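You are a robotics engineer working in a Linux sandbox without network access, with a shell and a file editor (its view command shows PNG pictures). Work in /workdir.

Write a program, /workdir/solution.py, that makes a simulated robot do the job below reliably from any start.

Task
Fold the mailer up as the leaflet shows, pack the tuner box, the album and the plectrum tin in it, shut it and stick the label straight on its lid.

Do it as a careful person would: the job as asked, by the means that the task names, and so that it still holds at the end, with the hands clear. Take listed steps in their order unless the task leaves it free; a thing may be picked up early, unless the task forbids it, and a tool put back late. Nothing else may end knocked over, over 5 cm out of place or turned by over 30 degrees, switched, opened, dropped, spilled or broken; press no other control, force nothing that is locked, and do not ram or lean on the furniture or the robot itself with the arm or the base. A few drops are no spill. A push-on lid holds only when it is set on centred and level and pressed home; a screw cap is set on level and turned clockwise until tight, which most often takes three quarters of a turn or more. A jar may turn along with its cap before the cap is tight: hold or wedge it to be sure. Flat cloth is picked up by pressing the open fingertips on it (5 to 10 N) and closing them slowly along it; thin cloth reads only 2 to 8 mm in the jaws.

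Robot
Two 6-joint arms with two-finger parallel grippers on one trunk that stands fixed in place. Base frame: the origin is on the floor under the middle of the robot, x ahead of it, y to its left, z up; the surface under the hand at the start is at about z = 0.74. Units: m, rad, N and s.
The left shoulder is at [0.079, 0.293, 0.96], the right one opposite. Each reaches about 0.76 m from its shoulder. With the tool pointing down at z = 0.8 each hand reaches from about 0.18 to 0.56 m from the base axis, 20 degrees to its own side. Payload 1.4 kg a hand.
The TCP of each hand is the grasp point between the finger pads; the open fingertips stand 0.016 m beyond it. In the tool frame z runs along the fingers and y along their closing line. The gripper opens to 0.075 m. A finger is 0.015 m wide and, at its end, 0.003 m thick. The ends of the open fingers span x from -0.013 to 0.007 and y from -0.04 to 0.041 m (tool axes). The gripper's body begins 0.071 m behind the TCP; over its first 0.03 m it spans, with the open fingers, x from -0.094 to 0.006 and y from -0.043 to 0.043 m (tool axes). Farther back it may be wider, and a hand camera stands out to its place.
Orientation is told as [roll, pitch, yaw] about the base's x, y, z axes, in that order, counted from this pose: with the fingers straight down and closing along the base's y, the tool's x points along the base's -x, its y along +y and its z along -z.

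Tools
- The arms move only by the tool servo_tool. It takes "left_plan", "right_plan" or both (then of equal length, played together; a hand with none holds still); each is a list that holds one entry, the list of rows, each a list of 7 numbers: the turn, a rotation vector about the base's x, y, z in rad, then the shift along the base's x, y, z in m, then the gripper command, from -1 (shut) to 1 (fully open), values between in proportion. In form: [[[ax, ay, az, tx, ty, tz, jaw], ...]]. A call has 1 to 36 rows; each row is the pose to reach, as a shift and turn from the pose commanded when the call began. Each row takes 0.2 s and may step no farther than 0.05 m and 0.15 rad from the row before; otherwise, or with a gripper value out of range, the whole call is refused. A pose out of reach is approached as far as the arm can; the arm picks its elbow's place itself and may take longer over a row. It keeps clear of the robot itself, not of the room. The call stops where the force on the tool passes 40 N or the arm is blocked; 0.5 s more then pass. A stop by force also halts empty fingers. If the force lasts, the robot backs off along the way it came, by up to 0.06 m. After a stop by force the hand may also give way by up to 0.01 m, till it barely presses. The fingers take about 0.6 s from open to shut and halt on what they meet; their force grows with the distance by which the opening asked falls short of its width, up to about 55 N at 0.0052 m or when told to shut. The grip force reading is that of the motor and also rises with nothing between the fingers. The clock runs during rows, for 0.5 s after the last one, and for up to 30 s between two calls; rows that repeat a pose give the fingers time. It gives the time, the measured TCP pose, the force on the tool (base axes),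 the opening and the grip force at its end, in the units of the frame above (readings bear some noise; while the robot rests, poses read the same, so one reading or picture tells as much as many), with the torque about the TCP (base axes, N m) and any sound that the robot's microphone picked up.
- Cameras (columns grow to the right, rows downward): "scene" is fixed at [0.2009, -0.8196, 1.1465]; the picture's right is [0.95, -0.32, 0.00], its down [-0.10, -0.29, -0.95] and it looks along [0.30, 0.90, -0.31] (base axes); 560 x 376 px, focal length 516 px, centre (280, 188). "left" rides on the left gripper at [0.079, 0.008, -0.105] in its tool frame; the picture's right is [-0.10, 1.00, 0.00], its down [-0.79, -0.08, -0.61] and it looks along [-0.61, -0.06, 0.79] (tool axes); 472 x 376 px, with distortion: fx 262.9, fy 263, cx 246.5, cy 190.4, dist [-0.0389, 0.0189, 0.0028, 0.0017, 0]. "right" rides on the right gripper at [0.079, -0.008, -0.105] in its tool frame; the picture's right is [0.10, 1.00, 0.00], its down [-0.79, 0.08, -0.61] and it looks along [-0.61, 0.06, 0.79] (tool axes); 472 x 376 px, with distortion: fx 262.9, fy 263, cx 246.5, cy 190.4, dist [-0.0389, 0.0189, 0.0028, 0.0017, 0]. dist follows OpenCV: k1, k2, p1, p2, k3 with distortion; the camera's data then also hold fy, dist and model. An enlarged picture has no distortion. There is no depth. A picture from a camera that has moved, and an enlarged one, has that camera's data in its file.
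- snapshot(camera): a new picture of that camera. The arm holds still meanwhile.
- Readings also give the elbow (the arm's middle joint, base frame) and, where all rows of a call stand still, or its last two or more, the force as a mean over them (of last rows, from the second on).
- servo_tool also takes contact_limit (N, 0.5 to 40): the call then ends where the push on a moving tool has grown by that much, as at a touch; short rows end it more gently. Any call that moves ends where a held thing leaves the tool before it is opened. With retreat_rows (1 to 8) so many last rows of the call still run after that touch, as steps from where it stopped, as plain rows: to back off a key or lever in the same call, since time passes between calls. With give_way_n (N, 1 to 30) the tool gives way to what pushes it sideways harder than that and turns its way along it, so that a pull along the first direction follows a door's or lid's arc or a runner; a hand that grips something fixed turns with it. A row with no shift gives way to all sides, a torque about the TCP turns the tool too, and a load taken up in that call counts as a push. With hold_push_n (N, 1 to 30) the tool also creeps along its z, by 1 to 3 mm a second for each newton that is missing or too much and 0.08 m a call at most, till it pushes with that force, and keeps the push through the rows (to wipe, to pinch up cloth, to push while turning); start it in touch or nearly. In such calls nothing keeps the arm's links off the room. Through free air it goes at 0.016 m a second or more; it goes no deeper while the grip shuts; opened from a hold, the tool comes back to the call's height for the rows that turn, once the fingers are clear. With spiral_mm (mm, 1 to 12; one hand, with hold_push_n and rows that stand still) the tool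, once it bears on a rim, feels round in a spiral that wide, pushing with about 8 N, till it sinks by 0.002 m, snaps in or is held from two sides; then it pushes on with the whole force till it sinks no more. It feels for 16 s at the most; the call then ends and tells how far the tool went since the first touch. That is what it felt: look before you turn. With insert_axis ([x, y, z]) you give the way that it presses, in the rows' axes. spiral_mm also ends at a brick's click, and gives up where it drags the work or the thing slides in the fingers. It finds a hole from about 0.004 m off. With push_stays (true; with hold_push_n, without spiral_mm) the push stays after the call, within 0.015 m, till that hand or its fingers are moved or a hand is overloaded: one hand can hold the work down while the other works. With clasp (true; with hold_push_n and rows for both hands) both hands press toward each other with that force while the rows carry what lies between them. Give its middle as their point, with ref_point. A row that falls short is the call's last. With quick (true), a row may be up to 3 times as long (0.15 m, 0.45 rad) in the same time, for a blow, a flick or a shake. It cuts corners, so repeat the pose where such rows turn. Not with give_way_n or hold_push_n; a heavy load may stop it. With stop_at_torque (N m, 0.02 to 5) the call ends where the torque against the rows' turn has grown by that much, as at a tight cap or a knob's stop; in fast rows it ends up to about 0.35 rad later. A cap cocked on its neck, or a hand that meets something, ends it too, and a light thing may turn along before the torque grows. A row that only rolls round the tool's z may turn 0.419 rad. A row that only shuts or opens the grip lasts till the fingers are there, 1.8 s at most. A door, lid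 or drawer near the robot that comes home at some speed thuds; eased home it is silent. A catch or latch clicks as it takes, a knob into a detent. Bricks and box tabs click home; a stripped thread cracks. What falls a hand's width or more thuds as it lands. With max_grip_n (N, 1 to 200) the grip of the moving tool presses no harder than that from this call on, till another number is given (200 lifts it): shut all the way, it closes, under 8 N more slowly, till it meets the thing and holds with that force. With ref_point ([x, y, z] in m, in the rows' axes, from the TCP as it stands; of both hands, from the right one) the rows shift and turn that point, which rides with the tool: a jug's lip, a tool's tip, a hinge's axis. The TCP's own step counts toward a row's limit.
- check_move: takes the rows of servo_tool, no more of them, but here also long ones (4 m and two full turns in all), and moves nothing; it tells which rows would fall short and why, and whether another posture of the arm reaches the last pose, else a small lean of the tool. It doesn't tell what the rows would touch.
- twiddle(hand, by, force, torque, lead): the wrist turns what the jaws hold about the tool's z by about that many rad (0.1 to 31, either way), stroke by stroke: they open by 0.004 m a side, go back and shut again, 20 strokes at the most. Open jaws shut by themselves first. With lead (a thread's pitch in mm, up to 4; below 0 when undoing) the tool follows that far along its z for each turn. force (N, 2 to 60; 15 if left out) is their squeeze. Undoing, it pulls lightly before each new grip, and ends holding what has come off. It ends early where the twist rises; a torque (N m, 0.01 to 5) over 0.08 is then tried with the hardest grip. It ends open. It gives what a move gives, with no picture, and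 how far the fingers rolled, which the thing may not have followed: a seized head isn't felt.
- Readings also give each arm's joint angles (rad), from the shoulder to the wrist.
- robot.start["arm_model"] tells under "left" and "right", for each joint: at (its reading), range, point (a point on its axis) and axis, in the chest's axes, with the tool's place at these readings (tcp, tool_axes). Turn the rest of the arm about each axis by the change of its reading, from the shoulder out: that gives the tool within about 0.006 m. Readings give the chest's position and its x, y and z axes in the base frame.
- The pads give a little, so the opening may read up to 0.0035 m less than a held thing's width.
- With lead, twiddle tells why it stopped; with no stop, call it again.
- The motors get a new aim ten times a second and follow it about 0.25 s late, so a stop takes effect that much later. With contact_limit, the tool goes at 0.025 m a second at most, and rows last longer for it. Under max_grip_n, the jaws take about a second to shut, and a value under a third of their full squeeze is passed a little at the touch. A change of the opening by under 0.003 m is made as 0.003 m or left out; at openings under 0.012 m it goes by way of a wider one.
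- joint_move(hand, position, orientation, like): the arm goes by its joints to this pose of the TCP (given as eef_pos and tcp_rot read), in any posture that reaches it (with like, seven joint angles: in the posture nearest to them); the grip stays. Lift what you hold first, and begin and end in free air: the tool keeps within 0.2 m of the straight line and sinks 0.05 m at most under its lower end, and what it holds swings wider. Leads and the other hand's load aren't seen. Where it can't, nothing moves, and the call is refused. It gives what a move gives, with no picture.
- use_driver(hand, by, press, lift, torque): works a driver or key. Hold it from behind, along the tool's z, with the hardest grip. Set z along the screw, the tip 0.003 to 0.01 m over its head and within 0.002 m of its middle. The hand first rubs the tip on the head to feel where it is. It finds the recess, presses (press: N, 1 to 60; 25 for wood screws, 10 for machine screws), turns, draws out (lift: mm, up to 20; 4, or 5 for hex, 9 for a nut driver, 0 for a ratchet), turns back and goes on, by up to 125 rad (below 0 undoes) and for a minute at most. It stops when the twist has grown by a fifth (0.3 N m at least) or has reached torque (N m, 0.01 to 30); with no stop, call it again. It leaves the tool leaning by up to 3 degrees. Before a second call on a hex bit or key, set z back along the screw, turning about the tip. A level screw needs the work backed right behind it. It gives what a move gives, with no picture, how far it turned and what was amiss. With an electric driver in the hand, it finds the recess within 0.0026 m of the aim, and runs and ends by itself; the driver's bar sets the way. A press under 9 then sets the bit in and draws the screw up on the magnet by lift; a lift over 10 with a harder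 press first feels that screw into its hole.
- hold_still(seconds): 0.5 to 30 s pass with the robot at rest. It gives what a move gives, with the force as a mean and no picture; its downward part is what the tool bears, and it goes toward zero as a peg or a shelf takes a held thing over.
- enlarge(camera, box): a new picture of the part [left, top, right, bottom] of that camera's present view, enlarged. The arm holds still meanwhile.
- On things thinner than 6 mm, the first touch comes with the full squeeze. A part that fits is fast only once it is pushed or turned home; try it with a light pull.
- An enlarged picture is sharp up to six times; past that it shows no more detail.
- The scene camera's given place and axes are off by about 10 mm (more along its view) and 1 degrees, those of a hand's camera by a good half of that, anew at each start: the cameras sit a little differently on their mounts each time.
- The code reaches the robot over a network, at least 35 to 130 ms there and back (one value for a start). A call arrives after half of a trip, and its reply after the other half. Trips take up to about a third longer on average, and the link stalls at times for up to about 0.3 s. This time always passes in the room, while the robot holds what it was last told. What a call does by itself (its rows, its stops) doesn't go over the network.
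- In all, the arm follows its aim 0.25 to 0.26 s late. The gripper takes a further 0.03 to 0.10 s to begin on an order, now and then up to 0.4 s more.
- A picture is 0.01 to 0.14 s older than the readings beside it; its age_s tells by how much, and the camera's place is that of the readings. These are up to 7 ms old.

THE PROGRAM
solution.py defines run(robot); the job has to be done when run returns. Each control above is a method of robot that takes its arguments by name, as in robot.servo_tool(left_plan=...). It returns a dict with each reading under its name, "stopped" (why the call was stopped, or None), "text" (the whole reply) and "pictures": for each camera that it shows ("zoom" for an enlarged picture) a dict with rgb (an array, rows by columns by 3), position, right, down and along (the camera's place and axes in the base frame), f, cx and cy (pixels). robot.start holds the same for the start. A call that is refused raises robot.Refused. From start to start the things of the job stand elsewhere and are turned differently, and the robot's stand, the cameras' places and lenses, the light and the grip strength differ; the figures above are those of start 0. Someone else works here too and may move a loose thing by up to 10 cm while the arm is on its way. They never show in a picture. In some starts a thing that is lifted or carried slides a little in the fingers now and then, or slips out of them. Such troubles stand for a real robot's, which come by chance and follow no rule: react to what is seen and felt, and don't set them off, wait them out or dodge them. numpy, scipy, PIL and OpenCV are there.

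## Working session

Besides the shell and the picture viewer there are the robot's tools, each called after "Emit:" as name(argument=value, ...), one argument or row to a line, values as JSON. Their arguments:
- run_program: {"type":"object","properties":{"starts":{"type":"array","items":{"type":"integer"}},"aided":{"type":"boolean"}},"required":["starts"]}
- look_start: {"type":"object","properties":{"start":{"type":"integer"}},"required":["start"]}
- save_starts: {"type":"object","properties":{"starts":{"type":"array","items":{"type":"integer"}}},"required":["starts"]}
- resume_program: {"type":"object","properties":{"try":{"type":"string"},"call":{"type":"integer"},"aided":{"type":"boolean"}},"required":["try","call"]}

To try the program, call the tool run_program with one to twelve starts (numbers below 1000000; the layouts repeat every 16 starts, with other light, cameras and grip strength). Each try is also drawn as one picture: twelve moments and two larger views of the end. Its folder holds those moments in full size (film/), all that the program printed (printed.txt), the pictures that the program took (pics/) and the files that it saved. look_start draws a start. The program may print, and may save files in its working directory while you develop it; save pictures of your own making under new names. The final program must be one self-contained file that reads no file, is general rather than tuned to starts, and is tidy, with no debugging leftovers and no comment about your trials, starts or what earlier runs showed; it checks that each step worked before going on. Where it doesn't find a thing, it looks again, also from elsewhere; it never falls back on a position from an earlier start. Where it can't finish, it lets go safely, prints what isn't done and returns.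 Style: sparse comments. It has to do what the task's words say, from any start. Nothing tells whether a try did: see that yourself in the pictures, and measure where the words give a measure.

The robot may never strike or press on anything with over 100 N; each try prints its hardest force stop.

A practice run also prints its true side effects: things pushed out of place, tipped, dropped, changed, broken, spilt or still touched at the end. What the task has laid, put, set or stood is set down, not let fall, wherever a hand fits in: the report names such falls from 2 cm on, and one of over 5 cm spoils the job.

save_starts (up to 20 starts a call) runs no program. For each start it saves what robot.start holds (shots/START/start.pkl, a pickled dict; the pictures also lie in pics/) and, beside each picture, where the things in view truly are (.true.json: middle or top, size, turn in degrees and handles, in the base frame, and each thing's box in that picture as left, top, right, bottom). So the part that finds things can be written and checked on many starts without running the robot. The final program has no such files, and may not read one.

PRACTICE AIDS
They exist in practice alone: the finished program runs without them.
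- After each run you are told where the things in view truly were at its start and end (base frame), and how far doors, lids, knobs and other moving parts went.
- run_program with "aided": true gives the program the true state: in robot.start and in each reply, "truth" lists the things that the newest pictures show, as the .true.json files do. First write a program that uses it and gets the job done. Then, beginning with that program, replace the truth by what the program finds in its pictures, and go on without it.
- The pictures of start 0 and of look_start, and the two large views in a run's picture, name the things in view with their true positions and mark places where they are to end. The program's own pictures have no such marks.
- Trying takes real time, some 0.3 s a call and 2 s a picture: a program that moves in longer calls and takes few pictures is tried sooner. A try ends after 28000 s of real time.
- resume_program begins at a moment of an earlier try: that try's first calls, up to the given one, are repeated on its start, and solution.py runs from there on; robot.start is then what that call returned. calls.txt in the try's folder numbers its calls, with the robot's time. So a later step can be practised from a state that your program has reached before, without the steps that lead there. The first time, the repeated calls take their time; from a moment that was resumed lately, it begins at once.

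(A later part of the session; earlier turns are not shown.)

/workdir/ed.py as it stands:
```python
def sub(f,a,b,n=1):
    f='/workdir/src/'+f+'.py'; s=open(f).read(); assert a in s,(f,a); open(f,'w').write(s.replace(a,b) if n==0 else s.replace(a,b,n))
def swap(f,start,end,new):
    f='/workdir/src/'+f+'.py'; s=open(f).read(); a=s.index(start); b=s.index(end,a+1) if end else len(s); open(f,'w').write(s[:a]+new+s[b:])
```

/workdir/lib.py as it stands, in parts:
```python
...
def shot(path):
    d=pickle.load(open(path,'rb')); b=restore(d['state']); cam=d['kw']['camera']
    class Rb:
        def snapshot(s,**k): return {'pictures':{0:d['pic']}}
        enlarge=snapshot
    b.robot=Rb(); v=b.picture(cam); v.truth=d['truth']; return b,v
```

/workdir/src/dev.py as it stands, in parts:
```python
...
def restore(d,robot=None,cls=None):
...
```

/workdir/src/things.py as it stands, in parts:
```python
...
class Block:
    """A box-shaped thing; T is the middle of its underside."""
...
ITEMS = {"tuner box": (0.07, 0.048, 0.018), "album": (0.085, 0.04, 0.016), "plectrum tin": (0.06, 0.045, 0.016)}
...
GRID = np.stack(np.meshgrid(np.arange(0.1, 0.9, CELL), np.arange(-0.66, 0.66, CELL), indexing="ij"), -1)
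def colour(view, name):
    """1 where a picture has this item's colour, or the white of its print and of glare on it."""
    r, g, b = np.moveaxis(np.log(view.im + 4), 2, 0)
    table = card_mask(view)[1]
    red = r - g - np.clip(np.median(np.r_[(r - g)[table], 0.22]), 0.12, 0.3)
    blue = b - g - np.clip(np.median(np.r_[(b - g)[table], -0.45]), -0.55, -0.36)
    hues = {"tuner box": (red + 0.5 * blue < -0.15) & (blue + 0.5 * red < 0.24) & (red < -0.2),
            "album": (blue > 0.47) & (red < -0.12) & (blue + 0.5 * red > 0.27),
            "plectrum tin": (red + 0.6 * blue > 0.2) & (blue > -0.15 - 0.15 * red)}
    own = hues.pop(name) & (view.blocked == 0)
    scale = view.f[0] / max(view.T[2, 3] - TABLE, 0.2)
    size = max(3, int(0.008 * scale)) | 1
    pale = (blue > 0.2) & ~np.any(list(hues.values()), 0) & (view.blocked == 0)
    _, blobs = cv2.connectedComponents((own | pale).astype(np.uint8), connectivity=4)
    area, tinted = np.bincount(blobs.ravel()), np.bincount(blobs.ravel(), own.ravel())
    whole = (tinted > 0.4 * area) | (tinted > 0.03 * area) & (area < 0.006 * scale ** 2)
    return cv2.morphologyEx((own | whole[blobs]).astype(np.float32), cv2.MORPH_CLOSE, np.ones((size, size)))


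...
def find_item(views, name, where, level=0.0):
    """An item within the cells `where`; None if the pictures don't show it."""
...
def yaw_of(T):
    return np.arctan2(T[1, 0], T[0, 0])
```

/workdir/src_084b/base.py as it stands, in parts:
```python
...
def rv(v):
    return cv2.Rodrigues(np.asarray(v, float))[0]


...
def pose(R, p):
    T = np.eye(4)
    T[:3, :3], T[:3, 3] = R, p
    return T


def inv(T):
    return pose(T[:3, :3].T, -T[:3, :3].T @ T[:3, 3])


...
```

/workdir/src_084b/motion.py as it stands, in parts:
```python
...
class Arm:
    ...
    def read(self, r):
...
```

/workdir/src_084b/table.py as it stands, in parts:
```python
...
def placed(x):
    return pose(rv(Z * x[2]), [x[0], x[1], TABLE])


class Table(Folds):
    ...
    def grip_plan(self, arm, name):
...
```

View /workdir/pics/m.png

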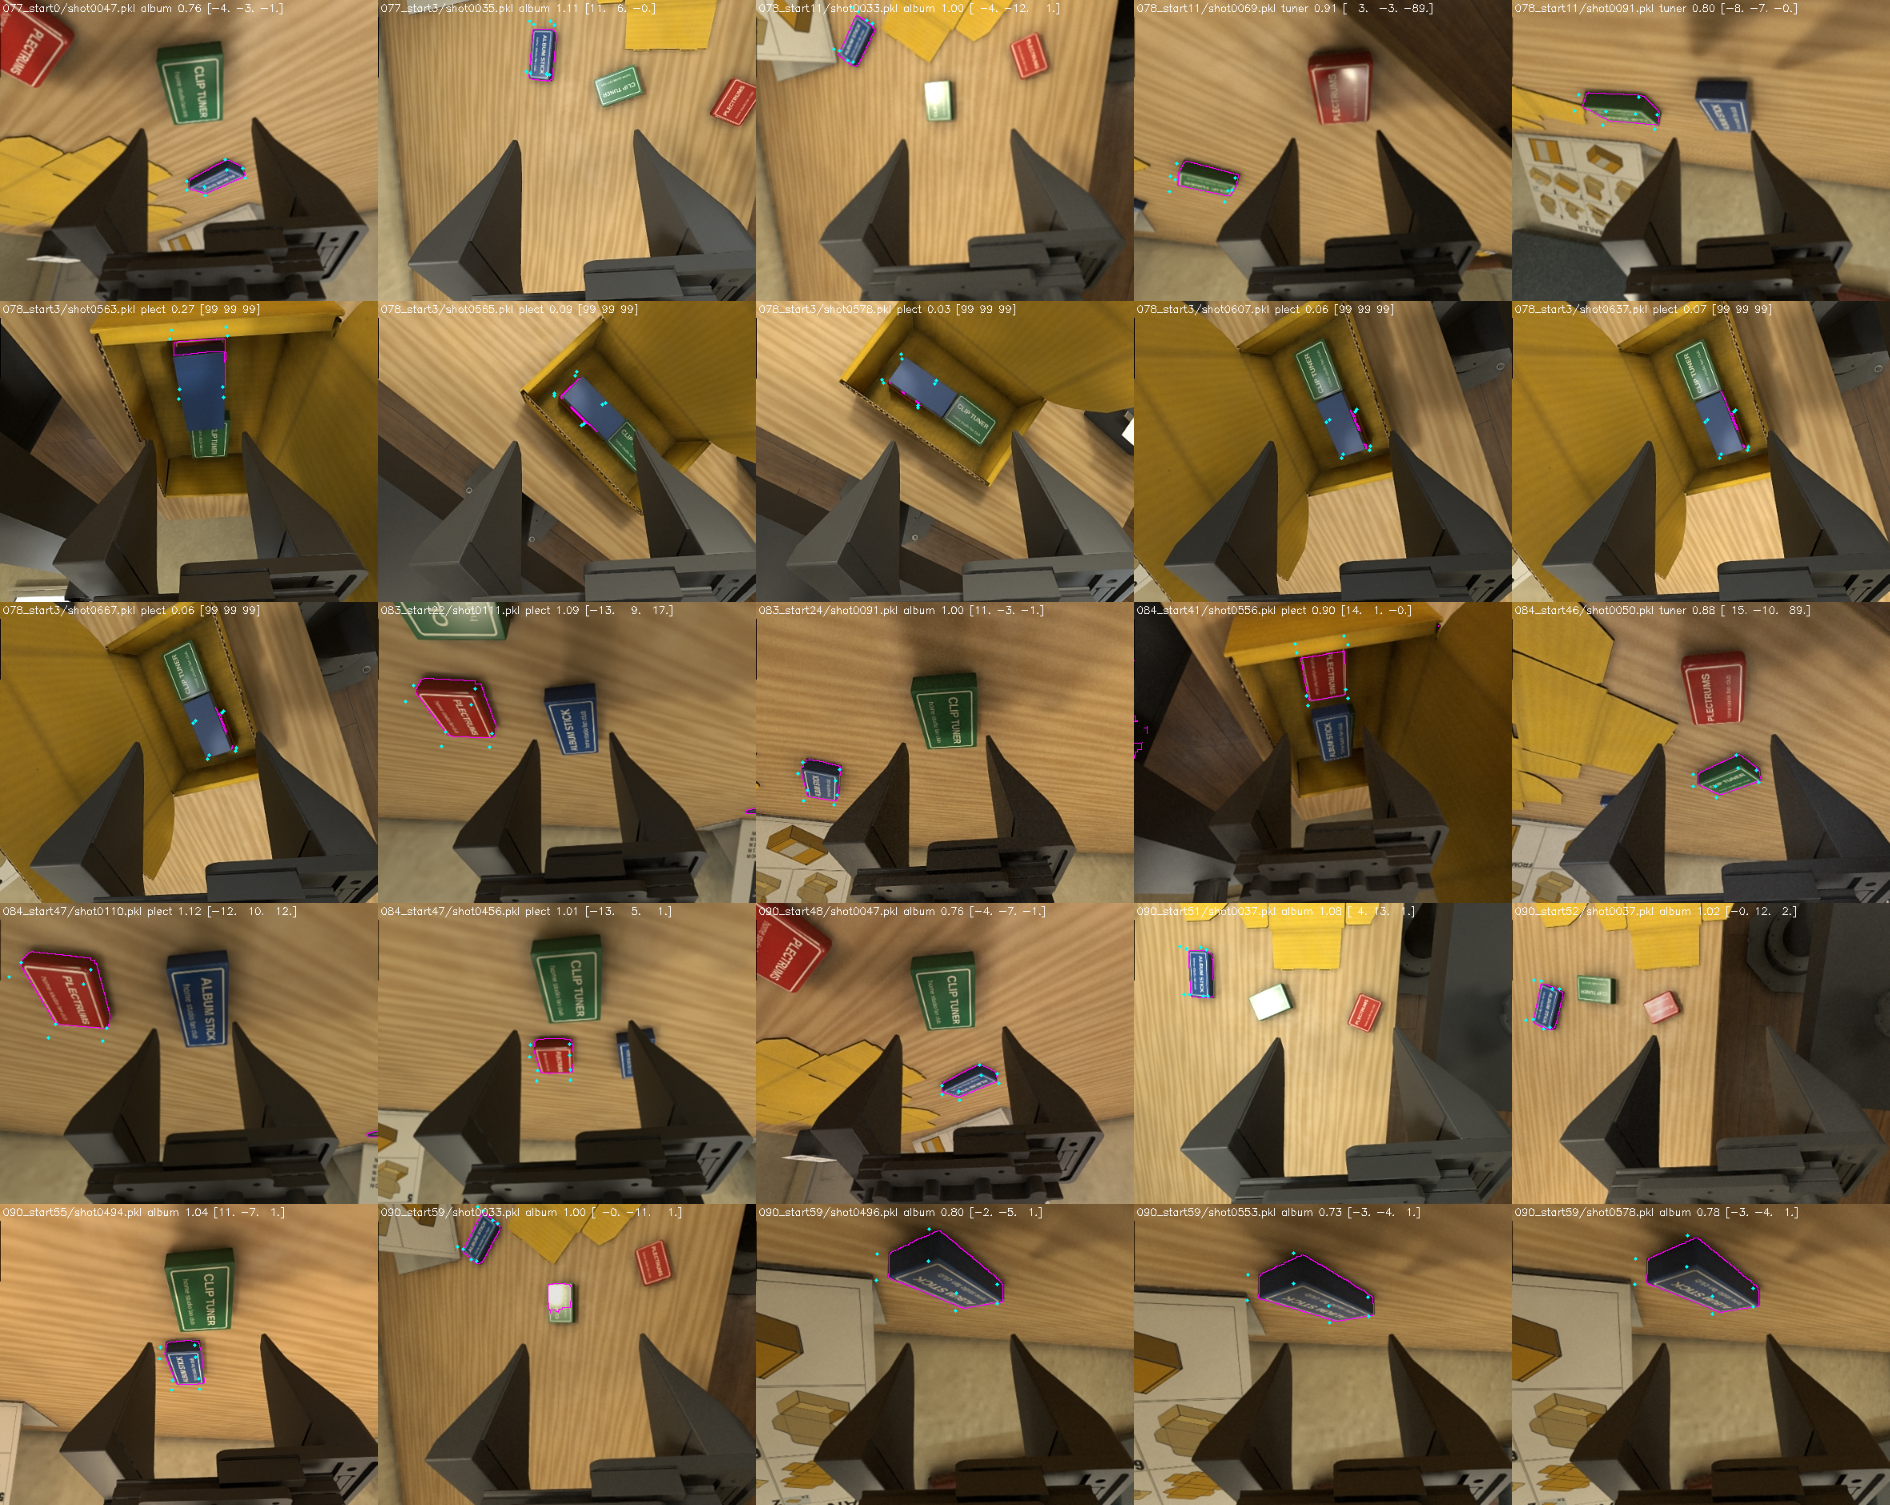

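```bash
cd /workdir && python3 - <<'E'
from ed import *
sub('things','''    own = hues.pop(name) & (view.blocked == 0)
''','''    own = hues.pop(name) & (view.blocked == 0) & (view.im.min(2) < 215)
''')
E
cat > /tmp/ov.py <<'E'
exec(open('lib.py').read())
sc=[]
def DEV(*a): sc[:]=a[2:]
runs=sorted(glob.glob('runs/08[34]_start*')+glob.glob('runs/090_start*'))[int(sys.argv[1])::2]
for r in runs:
    if not os.path.exists(r+'/s02.state'): continue
    n0,n1=[pickle.load(open(r+'/s0%d.state'%k,'rb'))['n'] for k in (1,2)]
    V=[shot(f) for f in sorted(glob.glob(r+'/shot00*.pkl')) if n0<int(f[-8:-4])<=n1][:6]
    b=restore(pickle.load(open(r+'/s02.state','rb'))); T={t['name']:t for _,v in V for t in v.truth}; o=[]
    for n in ITEMS:
        it=find_item([v for _,v in V],n,GRID[...,0]>b.edge); t=b.G@pose(rv(Z*T[n]['yaw']*D),T[n]['centre'])
        o.append('%s %.2f %s'%(n[:5],sc[0],None if it is None else np.r_[(it.T-t)[:2,3]*1000,((yaw_of(it.T)-yaw_of(t))/D+90)%180-90].round()))
    print(r[5:],*o,flush=True)
E
export OMP_NUM_THREADS=1; python3 /tmp/ov.py 0 > /tmp/o0 & python3 /tmp/ov.py 1 >/tmp/o1; wait; cat /tmp/o0 /tmp/o1
cat > /tmp/gp.py <<'E'
exec(open('lib.py').read())
b=restore(pickle.load(open('runs/090_start59/s02.state','rb')))
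for x,y,yaw in ((0.69,0.208,-127),(0.718,0.295,-121),(0.718,0.295,90),(0.66,0.295,90),(0.6,0.295,90),(0.718,0.295,0),(0.78,0.295,0)):
    b.items['album']=Block(placed([x,y,yaw*D]),ITEMS['album']); p=b.grip_plan(b.left,'album'); print(x,y,yaw,p.costs)
    E=inv(b.items['album'].T)@p.poses[1]; print('   tip',E[:3,3]*1000,'y',E[:3,1],'z',E[:3,2],'q',(p.Q[1]/D).round())
E
python3 /tmp/gp.py; cat src/plan.py
```

```text
083_start17 tuner 1.08 [-8.  4.  1.] album 1.03 [-9.  7. -0.] plect 1.12 [-7.  7. -0.]
083_start22 tuner 0.99 [ 1. -3. -1.] album 1.05 [-2. -0.  1.] plect 1.08 [-1. -2.  3.]
083_start24 tuner 1.02 [-2.  2.  0.] album 1.01 [2. 1. 1.] plect 1.17 [-1.  1. -0.]
083_start26 tuner 1.02 [-3.  1. -0.] album 1.00 [-4.  0.  1.] plect 1.05 [-4. -0.  0.]
084_start33 tuner 1.10 [-4.  1.  2.] album 1.02 [-8.  4.  1.] plect 1.13 [-6.  4. -1.]
084_start38 tuner 0.94 [-3.  8. -0.] album 1.08 [-1.  0.  0.] plect 1.15 [-1. -1.  2.]
084_start41 tuner 1.10 [ 1.  3. -1.] album 1.05 [1. 3. 1.] plect 1.01 [1. 2. 3.]
084_start46 tuner 1.11 [-1.  3.  0.] album 0.94 [-1.  2.  0.] plect 1.18 [-1.  3. -0.]
090_start48 tuner 1.08 [-1.  4.  0.] album 0.99 [-2.  3. -0.] plect 1.16 [-2.  4.  1.]
090_start51 tuner 1.03 [-4.  2.  1.] album 0.97 [-2.  4.  5.] plect 1.11 [-5. -0.  1.]
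090_start53 tuner 1.10 [-3. -1.  0.] album 1.05 [ 1. -1. -0.] plect 1.15 [2. 3. 1.]
090_start56 tuner 1.10 [-2.  3.  0.] album 1.04 [1. 2. 0.] plect 1.16 [-0.  2. -1.]
090_start58 tuner 1.04 [-2.  1.  1.] album 1.04 [-4. -0. -1.] plect 1.07 [-4.  1.  1.]
090_start60 tuner 0.96 [-0.  7.  0.] album 0.92 [ 1.  1. -1.] plect 1.05 [ 3.  1. -2.]
083_start20 tuner 1.07 [-2.  6. -0.] album 0.98 [-5.  6.  0.] plect 1.14 [-3.  6.  0.]
083_start23 tuner 0.91 [-3.  1.  6.] album 1.03 [1. 4. 0.] plect 1.17 [-3.  9. -1.]
083_start25 tuner 1.04 [4. 6. 0.] album 1.05 [3. 2. 1.] plect 1.08 [-2.  1.  1.]
083_start29 tuner 1.09 [ 3.  1. -0.] album 1.01 [ 0.  2. -0.] plect 1.00 [ 9. -6. 88.]
084_start36 tuner 1.06 [-2.  4. -1.] album 0.96 [-3.  5.  0.] plect 1.15 [-1.  5. -0.]
084_start39 tuner 0.96 [-2.  2.  3.] album 1.05 [0. 4. 1.] plect 1.15 [-4.  8. -1.]
084_start42 tuner 1.04 [-2.  3.  1.] album 1.05 [-2.  1.  0.] plect 1.05 [-3.  1.  1.]
084_start47 tuner 0.96 [-3.  4.  1.] album 0.96 [1. 5. 0.] plect 1.13 [-0.  5. -0.]
090_start50 tuner 1.04 [ 1.  2. -0.] album 1.03 [ 0.  1. -0.] plect 1.09 [ 1.  3. -1.]
090_start52 tuner 1.03 [-4.  4. -1.] album 0.96 [-3.  3. -0.] plect 1.10 [-2.  2. -0.]
090_start55 tuner 1.05 [-2.  2.  2.] album 1.04 [1. 4. 0.] plect 1.17 [-2.  8. -1.]
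090_start57 tuner 1.01 [-0. -1. -1.] album 1.04 [-1. -1.  1.] plect 1.02 [-2. -1.  2.]
090_start59 tuner 0.94 [-2.  3. -0.] album 0.88 [-3.  4. 10.] plect 1.13 [-3.  4. -0.]
090_start61 tuner 1.03 [ 3. -2. -0.] album 0.98 [ 3. -2.  1.] plect 1.10 [1. 7. 1.]
    plan grip_plan l 1 [20 23]
0.69 0.208 -127 [np.float64(19.808299951214536), np.float64(22.582562021814283)]
   tip [24.65 -0.37  2.39] y [-0.28 -0.95 -0.14] z [-0.61  0.29 -0.74] q [ 15.  71.  52.  24. 117.  46.]
    plan grip_plan l 1 [26 39]
0.718 0.295 -121 [np.float64(26.431129027925635), np.float64(38.903415615562615)]
   tip [24.79 -0.62  2.95] y [-0.35 -0.92 -0.18] z [-0.59  0.37 -0.72] q [  6.  72.  50.  19. 112.  40.]
    plan grip_plan l 0 [ 73 101]
0.718 0.295 90 [np.float64(73.42543599290039), np.float64(100.73425840981598)]
   tip [24.54  1.    3.83] y [ 0.59  0.74 -0.31] z [ 0.39 -0.6  -0.7 ] q [  2.  74.  48.  18. 114.  52.]
    plan grip_plan l 0 [36 35]
0.66 0.295 90 [np.float64(35.73802365394928), np.float64(34.98584025697352)]
   tip [24.55  0.37  2.42] y [ 0.41  0.89 -0.17] z [ 0.54 -0.39 -0.74] q [  5.  70.  52.  33. 125.  66.]
0.6 0.295 90 [np.float64(8.84626670505554), np.float64(6.677146721764351)]
   tip [9.86 0.11 2.07] y [ 0.08  0.99 -0.13] z [ 0.33 -0.14 -0.93] q [  2.  66.  53.  53. 109.  87.]
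    plan grip_plan l 0 [ 5 12]
0.718 0.295 0 [np.float64(5.071103245691719), np.float64(12.31967625760521)]
   tip [-25.02  -0.04   2.77] y [-0.03  1.    0.  ] z [ 0.62  0.02 -0.79] q [ 1. 71. 51. 21. 92.  2.]
    plan grip_plan l 0 [ 20 147]
0.78 0.295 0 [np.float64(19.74659636977348), np.float64(146.81099154203417)]
   tip [-27.31  -0.01   5.74] y [-0.25  0.93 -0.27] z [ 0.77  0.03 -0.64] q [-1. 79. 41. 10. 91. 21.]


def surface(solid, step):
    """Points on the edges and faces of a piece given by two four-cornered ends."""
    a, b = solid[:4], solid[4:]
    spans = (a[0] - a[2], b[0] - b[2]), (a[0] - a[1], b[0] - b[1]), a - b
    i, j, k = np.meshgrid(*[np.linspace(0, 1, int(np.linalg.norm(s, axis=1).max() / step) + 2) for s in spans])
    on = (i % 1 == 0) | (j % 1 == 0) | (k % 1 == 0)
    i, j, k = i[on, None], j[on, None], k[on, None]
    ends = [(1 - i) * ((1 - j) * e[0] + j * e[1]) + i * ((1 - j) * e[2] + j * e[3]) for e in (a, b)]
    return (1 - k) * ends[0] + k * ends[1]


def panel_points(outline, step=0.011):
    rim = [a + (b - a) * t for a, b in zip(outline, np.roll(outline, -1, 0))
           for t in np.linspace(0, 1, int(np.linalg.norm(b - a) / 0.007) + 1, endpoint=False)]
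    grid = np.stack(np.meshgrid(*map(np.arange, outline.min(0) + step / 2, outline.max(0), (step, step))), -1).reshape(-1, 2)
    P = np.vstack([rim, grid[inside(outline, grid)]])
    return np.c_[P, np.full(len(P), MID)]


PANEL_POINTS = {n: panel_points(p[3]) for n, p in PANELS.items()}
STAND_POINTS = surface(np.array(slab(0.11, 0.15, -0.42, 0.42, 0.835) + slab(0.11, 0.15, -0.42, 0.42, 0.895)), 0.02)
NOTHING = np.zeros((0, 3))


def box_distance(P, low, high):
    d = np.maximum(np.subtract(low, P), P - high)
    return np.linalg.norm(np.maximum(d, 0), axis=-1) + np.minimum(d.max(-1), 0)


def rod_distance(P, a, b):
    a, d = a[:, None], (b - a)[:, None]
    t = np.clip(np.sum((P - a) * d, -1) / np.sum(d * d, -1), 0, 1)
    return np.linalg.norm(P - a - t[..., None] * d, axis=-1)


def arm_distance(R, t, joints, width, points):
    """Distances of points from the hand and forearm, for a batch of postures."""
    P = (points - t[:, None]) @ R
    x, y, z = P[..., 0], np.abs(P[..., 1]) - width / 2, P[..., 2]
    cuts = np.array(FINGER[::-1]).T
    sides = np.stack([x - 0.006, 0.72 * (np.interp(z, cuts[0], cuts[1]) - x), -y, y - np.interp(z, cuts[0], cuts[2]), z, -0.085 - z], -1)
    finger = np.linalg.norm(np.maximum(sides, 0), axis=-1) + np.minimum(sides.max(-1), 0)
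    half = max(0.046, width / 2 + 0.03)
    wrist = t + R @ WRIST
    motor = wrist + MOTOR * (joints[:, 4] - wrist)
    return np.min([
        finger, box_distance(P, (-0.098, -half, -0.11), (0.006, half, -0.085)),
        box_distance(P, (-0.02, -0.02, -0.15), (0.11, 0.02, -0.115)),
        rod_distance(points, t + R @ [-0.05, 0, -0.125], wrist) - 0.038,
        rod_distance(points, wrist, joints[:, 3]) - 0.045, np.linalg.norm(points - joints[:, 3:4], axis=-1) - 0.06,
        rod_distance(points, wrist, motor) - 0.041, rod_distance(points, joints[:, 3], joints[:, 2]) - 0.042], 0)


def arm_points(arm, q, width):
    R, t, joints, _ = arm.chain.batch(q[None])
    T, wrist = pose(R[0], t[0]), t[0] + R[0] @ WRIST
    rods = [(app(T, [-0.05, 0, -0.125]), wrist, 0.038), (wrist, joints[0, 3], 0.045), (joints[0, 3], joints[0, 2], 0.06),
            (wrist, wrist + MOTOR * (joints[0, 4] - wrist), 0.041)]
    return np.vstack([app(T, surface(s, 0.028)) for s in hand_solids(width)]
                     + [a + (b - a) * k + r * BALL for a, b, r in rods for k in np.linspace(0, 1, int(np.linalg.norm(b - a) / 0.04) + 2)] + [joints[0, 3] + 0.06 * BALL])


class Aim:
    """What one waypoint asks: the hand's point `on` at `at`, leanings (tool axis, direction, weight) and room."""

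    def __init__(self, at, on=(0, 0, 0), leans=(), opening=0.0, push=NO_PUSH, things=NOTHING, other=NOTHING,
                 firm=1.0, room=0.014, touch=True):
        self.at, self.on, self.leans, self.opening = np.array(at, float), np.array(on, float), leans, opening
        self.push, self.things, self.firm, self.room, self.touch = np.array(push, float), things, firm, room, touch
        self.robot = np.vstack([STAND_POINTS, other])
        self.robot_room = np.r_[np.full(len(STAND_POINTS), 0.025), np.full(len(other), 0.05)]
        self.corners = np.vstack(hand_solids(opening))


def motor_angles(arm, Q, push):
    R, t, joints, axes = arm.chain.batch(Q)
    return Q - arm.zero + np.cross(axes, t[:, None] - joints) @ push / KP


def aim_errors(arm, aim, q):
    """Weighted shortfalls of one waypoint at q and at small steps from it."""
    Q = q + np.vstack([np.zeros(6), 1e-4 * np.eye(6)])
    R, t, joints, _ = arm.chain.batch(Q)
    motor = motor_angles(arm, Q, aim.push)
    out = [(t + R @ aim.on - aim.at) * aim.firm / 0.001]
    out += [(R @ a - b) * w if np.ndim(b) else ((R @ a)[:, 2:] - b) * w for a, b, w in aim.leans]
    out.append(np.maximum(np.maximum(arm.chain.lo - motor, motor - arm.chain.hi) + 0.09, 0) * 60)
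    out.append(np.maximum(Q[:, 2:3] - 2.65, 0) * 15 + np.maximum(0.95 - np.minimum(Q, motor)[:, 2:3], 0) * 25)
    lowest = TABLE + (np.minimum(-0.25 * aim.corners[:, 2] - 0.006, 0.014) if aim.touch else aim.room)
    out.append(np.maximum(lowest - (aim.corners @ R[:, 2].T).T - t[:, 2:], 0) / 0.003)
    reach = np.linalg.norm(aim.things - t[0] - R[0] @ aim.on, axis=1)
    room = np.clip(0.35 * reach - 0.009, -0.008 if aim.touch else aim.room, aim.room)
    for state, points, room, scale in (((R, t, joints), aim.things, room, 0.004),
                                       (arm.chain.batch(motor)[:3], aim.robot, aim.robot_room, 0.003)):
        short = room - arm_distance(*[s[:1] for s in state], aim.opening, points)[0]
        worst = np.argsort(-short)[:min(np.sum(short > 0), 40)]
        weight = 1 / (scale * (1 + 0.25 * np.arange(len(worst))))
        out.append((room[worst] - arm_distance(*state, aim.opening, points[worst])) * weight)
    out = np.hstack(out)
    return out[0], (out[1:] - out[0]).T / 1e-4


def solve(arm, aims, Q, smooth=2.0, rounds=25, fixed=()):
    """Joint angles that best meet a row of aims, and what they still cost."""
    n = len(aims)
    S = np.kron(np.diff(np.eye(n), axis=0), np.eye(6)) * smooth
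    S = S.T @ S
    free = np.array([k not in fixed for k in range(n)])

    def weigh(Q):
        parts = [aim_errors(arm, a, q) if f else (np.zeros(6), 1e5 * np.eye(6)) for a, q, f in zip(aims, Q, free)]
        return sum(e @ e for e, _ in parts) + Q.ravel() @ S @ Q.ravel(), parts
    (cost, parts), damp = weigh(Q), 100.0
    for _ in range(rounds):
        H, g = S + damp * np.eye(6 * n), S @ Q.ravel()
        for k, (e, J) in enumerate(parts):
            H[6 * k:6 * k + 6, 6 * k:6 * k + 6] += J.T @ J
            g[6 * k:6 * k + 6] += J.T @ e
        step = np.linalg.solve(H, -g).reshape(n, 6)
        new = Q + step / np.maximum(1, np.abs(step).max(1, keepdims=True) / 0.3)
        for _ in range(2):
            new[free] = pull_in(arm, aims, new, [(e + J @ d)[:3] for (e, J), d in zip(parts, new - Q)])[free]
        trial = weigh(new)
        if trial[0] < cost:
            done = cost - trial[0] < 0.004 * cost + 0.01 and damp < 50
            Q, (cost, parts), damp = new, trial, max(damp / 4, 0.5)
            if done:
                break
        elif damp > 2e4:
            break
        else:
            damp *= 6
    return Q, [e @ e for e, _ in parts], cost


def pull_in(arm, aims, Q, errors):
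    """Takes the curvature out of a step, so that each point lies where the linear step meant it to."""
    R, t, joints, axes = arm.chain.batch(Q)
    p = t + np.einsum("kij,kj->ki", R, [a.on for a in aims])
    want = np.array([a.at + e * 0.001 / a.firm for a, e in zip(aims, errors)])
    J = np.cross(axes, p[:, None] - joints)
    return Q + (J @ np.linalg.solve(J.transpose(0, 2, 1) @ J + 1e-4 * np.eye(3), (want - p)[..., None]))[..., 0]


class Plan:
    """The cheapest of several ways (lists of aims) to do one thing."""

    def __init__(self, arm, choices, seeds=((0, -1.3), (0, 0), (0, 1.3)), smooth=2.0):
        self.arm, starts = arm, []
        for k, aims in enumerate(choices):
            bare = [Aim(a.at, a.on, a.leans, a.opening, a.push, firm=a.firm) for a in aims]
            d = aims[0].at - arm.chain.point[0]
            for swing, roll in seeds:
                Q = [np.array([-arm.side * np.arctan2(d[1], d[0]), 0.4, 1.5, 1.0, np.pi / 2 + swing, roll])]
                for a in bare:
                    Q.append(solve(arm, [a], Q[-1][None], rounds=12)[0][0])
                Q = np.array(Q[1:])
                if all(j != k or np.abs(Q - P).max() > 0.25 for _, j, P in starts):
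                    Q, _, cost = solve(arm, aims, Q, smooth, 6)
                    starts.append((cost, k, Q))
        ends = [(solve(arm, choices[k], Q, smooth), k) for _, k, Q in sorted(starts, key=lambda s: s[0])[:3]]
        (self.Q, self.costs, self.cost), self.choice = min(ends, key=lambda e: e[0][2])
        self.aims = choices[self.choice]
        self.poses = [arm.chain.fk(q) for q in self.Q]

    def swept(self, which=slice(None)):
        """The points that this arm's motors are told to pass."""
        return np.vstack([arm_points(self.arm, motor_angles(self.arm, q[None], a.push)[0], a.opening)
                          for q, a in zip(self.Q[which], self.aims[which])])


def clearance(arm, Q, width, points):
    return arm_distance(*arm.chain.batch(Q)[:3], width, points).min(1) if len(points) else np.ones(len(Q))


def between(Q, n):
    return np.vstack([np.linspace(a, b, n, endpoint=False) for a, b in zip(Q, Q[1:])] + [Q[-1]])


def route(arm, q0, q1, opening, things, other, room=0.025):
    """Postures that lead from q0 to q1 clear of everything, and the least room they leave."""
    A, B = arm.chain.fk(q0)[:3, 3], arm.chain.fk(q1)[:3, 3]
    n = int(np.clip(max(np.linalg.norm(B - A) / 0.03, np.abs(q1 - q0).max() / 0.2), 3, 12)) + 2
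    t = np.linspace(0, 1, n)[:, None]
    ends = clearance(arm, np.array([q0, q1]), opening, things)
    best = (-np.inf, None)
    for bulge in ([0, 0, 0.02], [0, 0, 0.08], [-0.06, 0, 0.08], [-0.03, 0.1 * arm.side, 0.08], [0, 0, 0.16]):
        P = A + t * (B - A) + np.sqrt(np.abs(np.sin(np.pi * t))) * bulge
        Q = q0 + t * (q1 - q0)
        Q[1:-1] = [arm.chain.ik(pose(arm.chain.fk(q)[:3, :3], p), q, 0.1)[0] for q, p in zip(Q[1:-1], P[1:-1])]
        aims = [Aim(p, opening=opening, things=things, other=other, firm=0.02, room=room, touch=False) for p in P]
        Q = solve(arm, aims, Q, 6.0, 12, (0, n - 1))[0]
        fine = between(Q, 3)
        least = min(clearance(arm, fine, opening, things).min() - min(ends.min(), 0.012) + 0.012,
                    clearance(arm, fine[2:-2], opening, aims[0].robot).min() + 0.002)
        best = max(best, (least, Q), key=lambda b: b[0])
        if least > 0.009:
            break
    return best[1], best[0]
```

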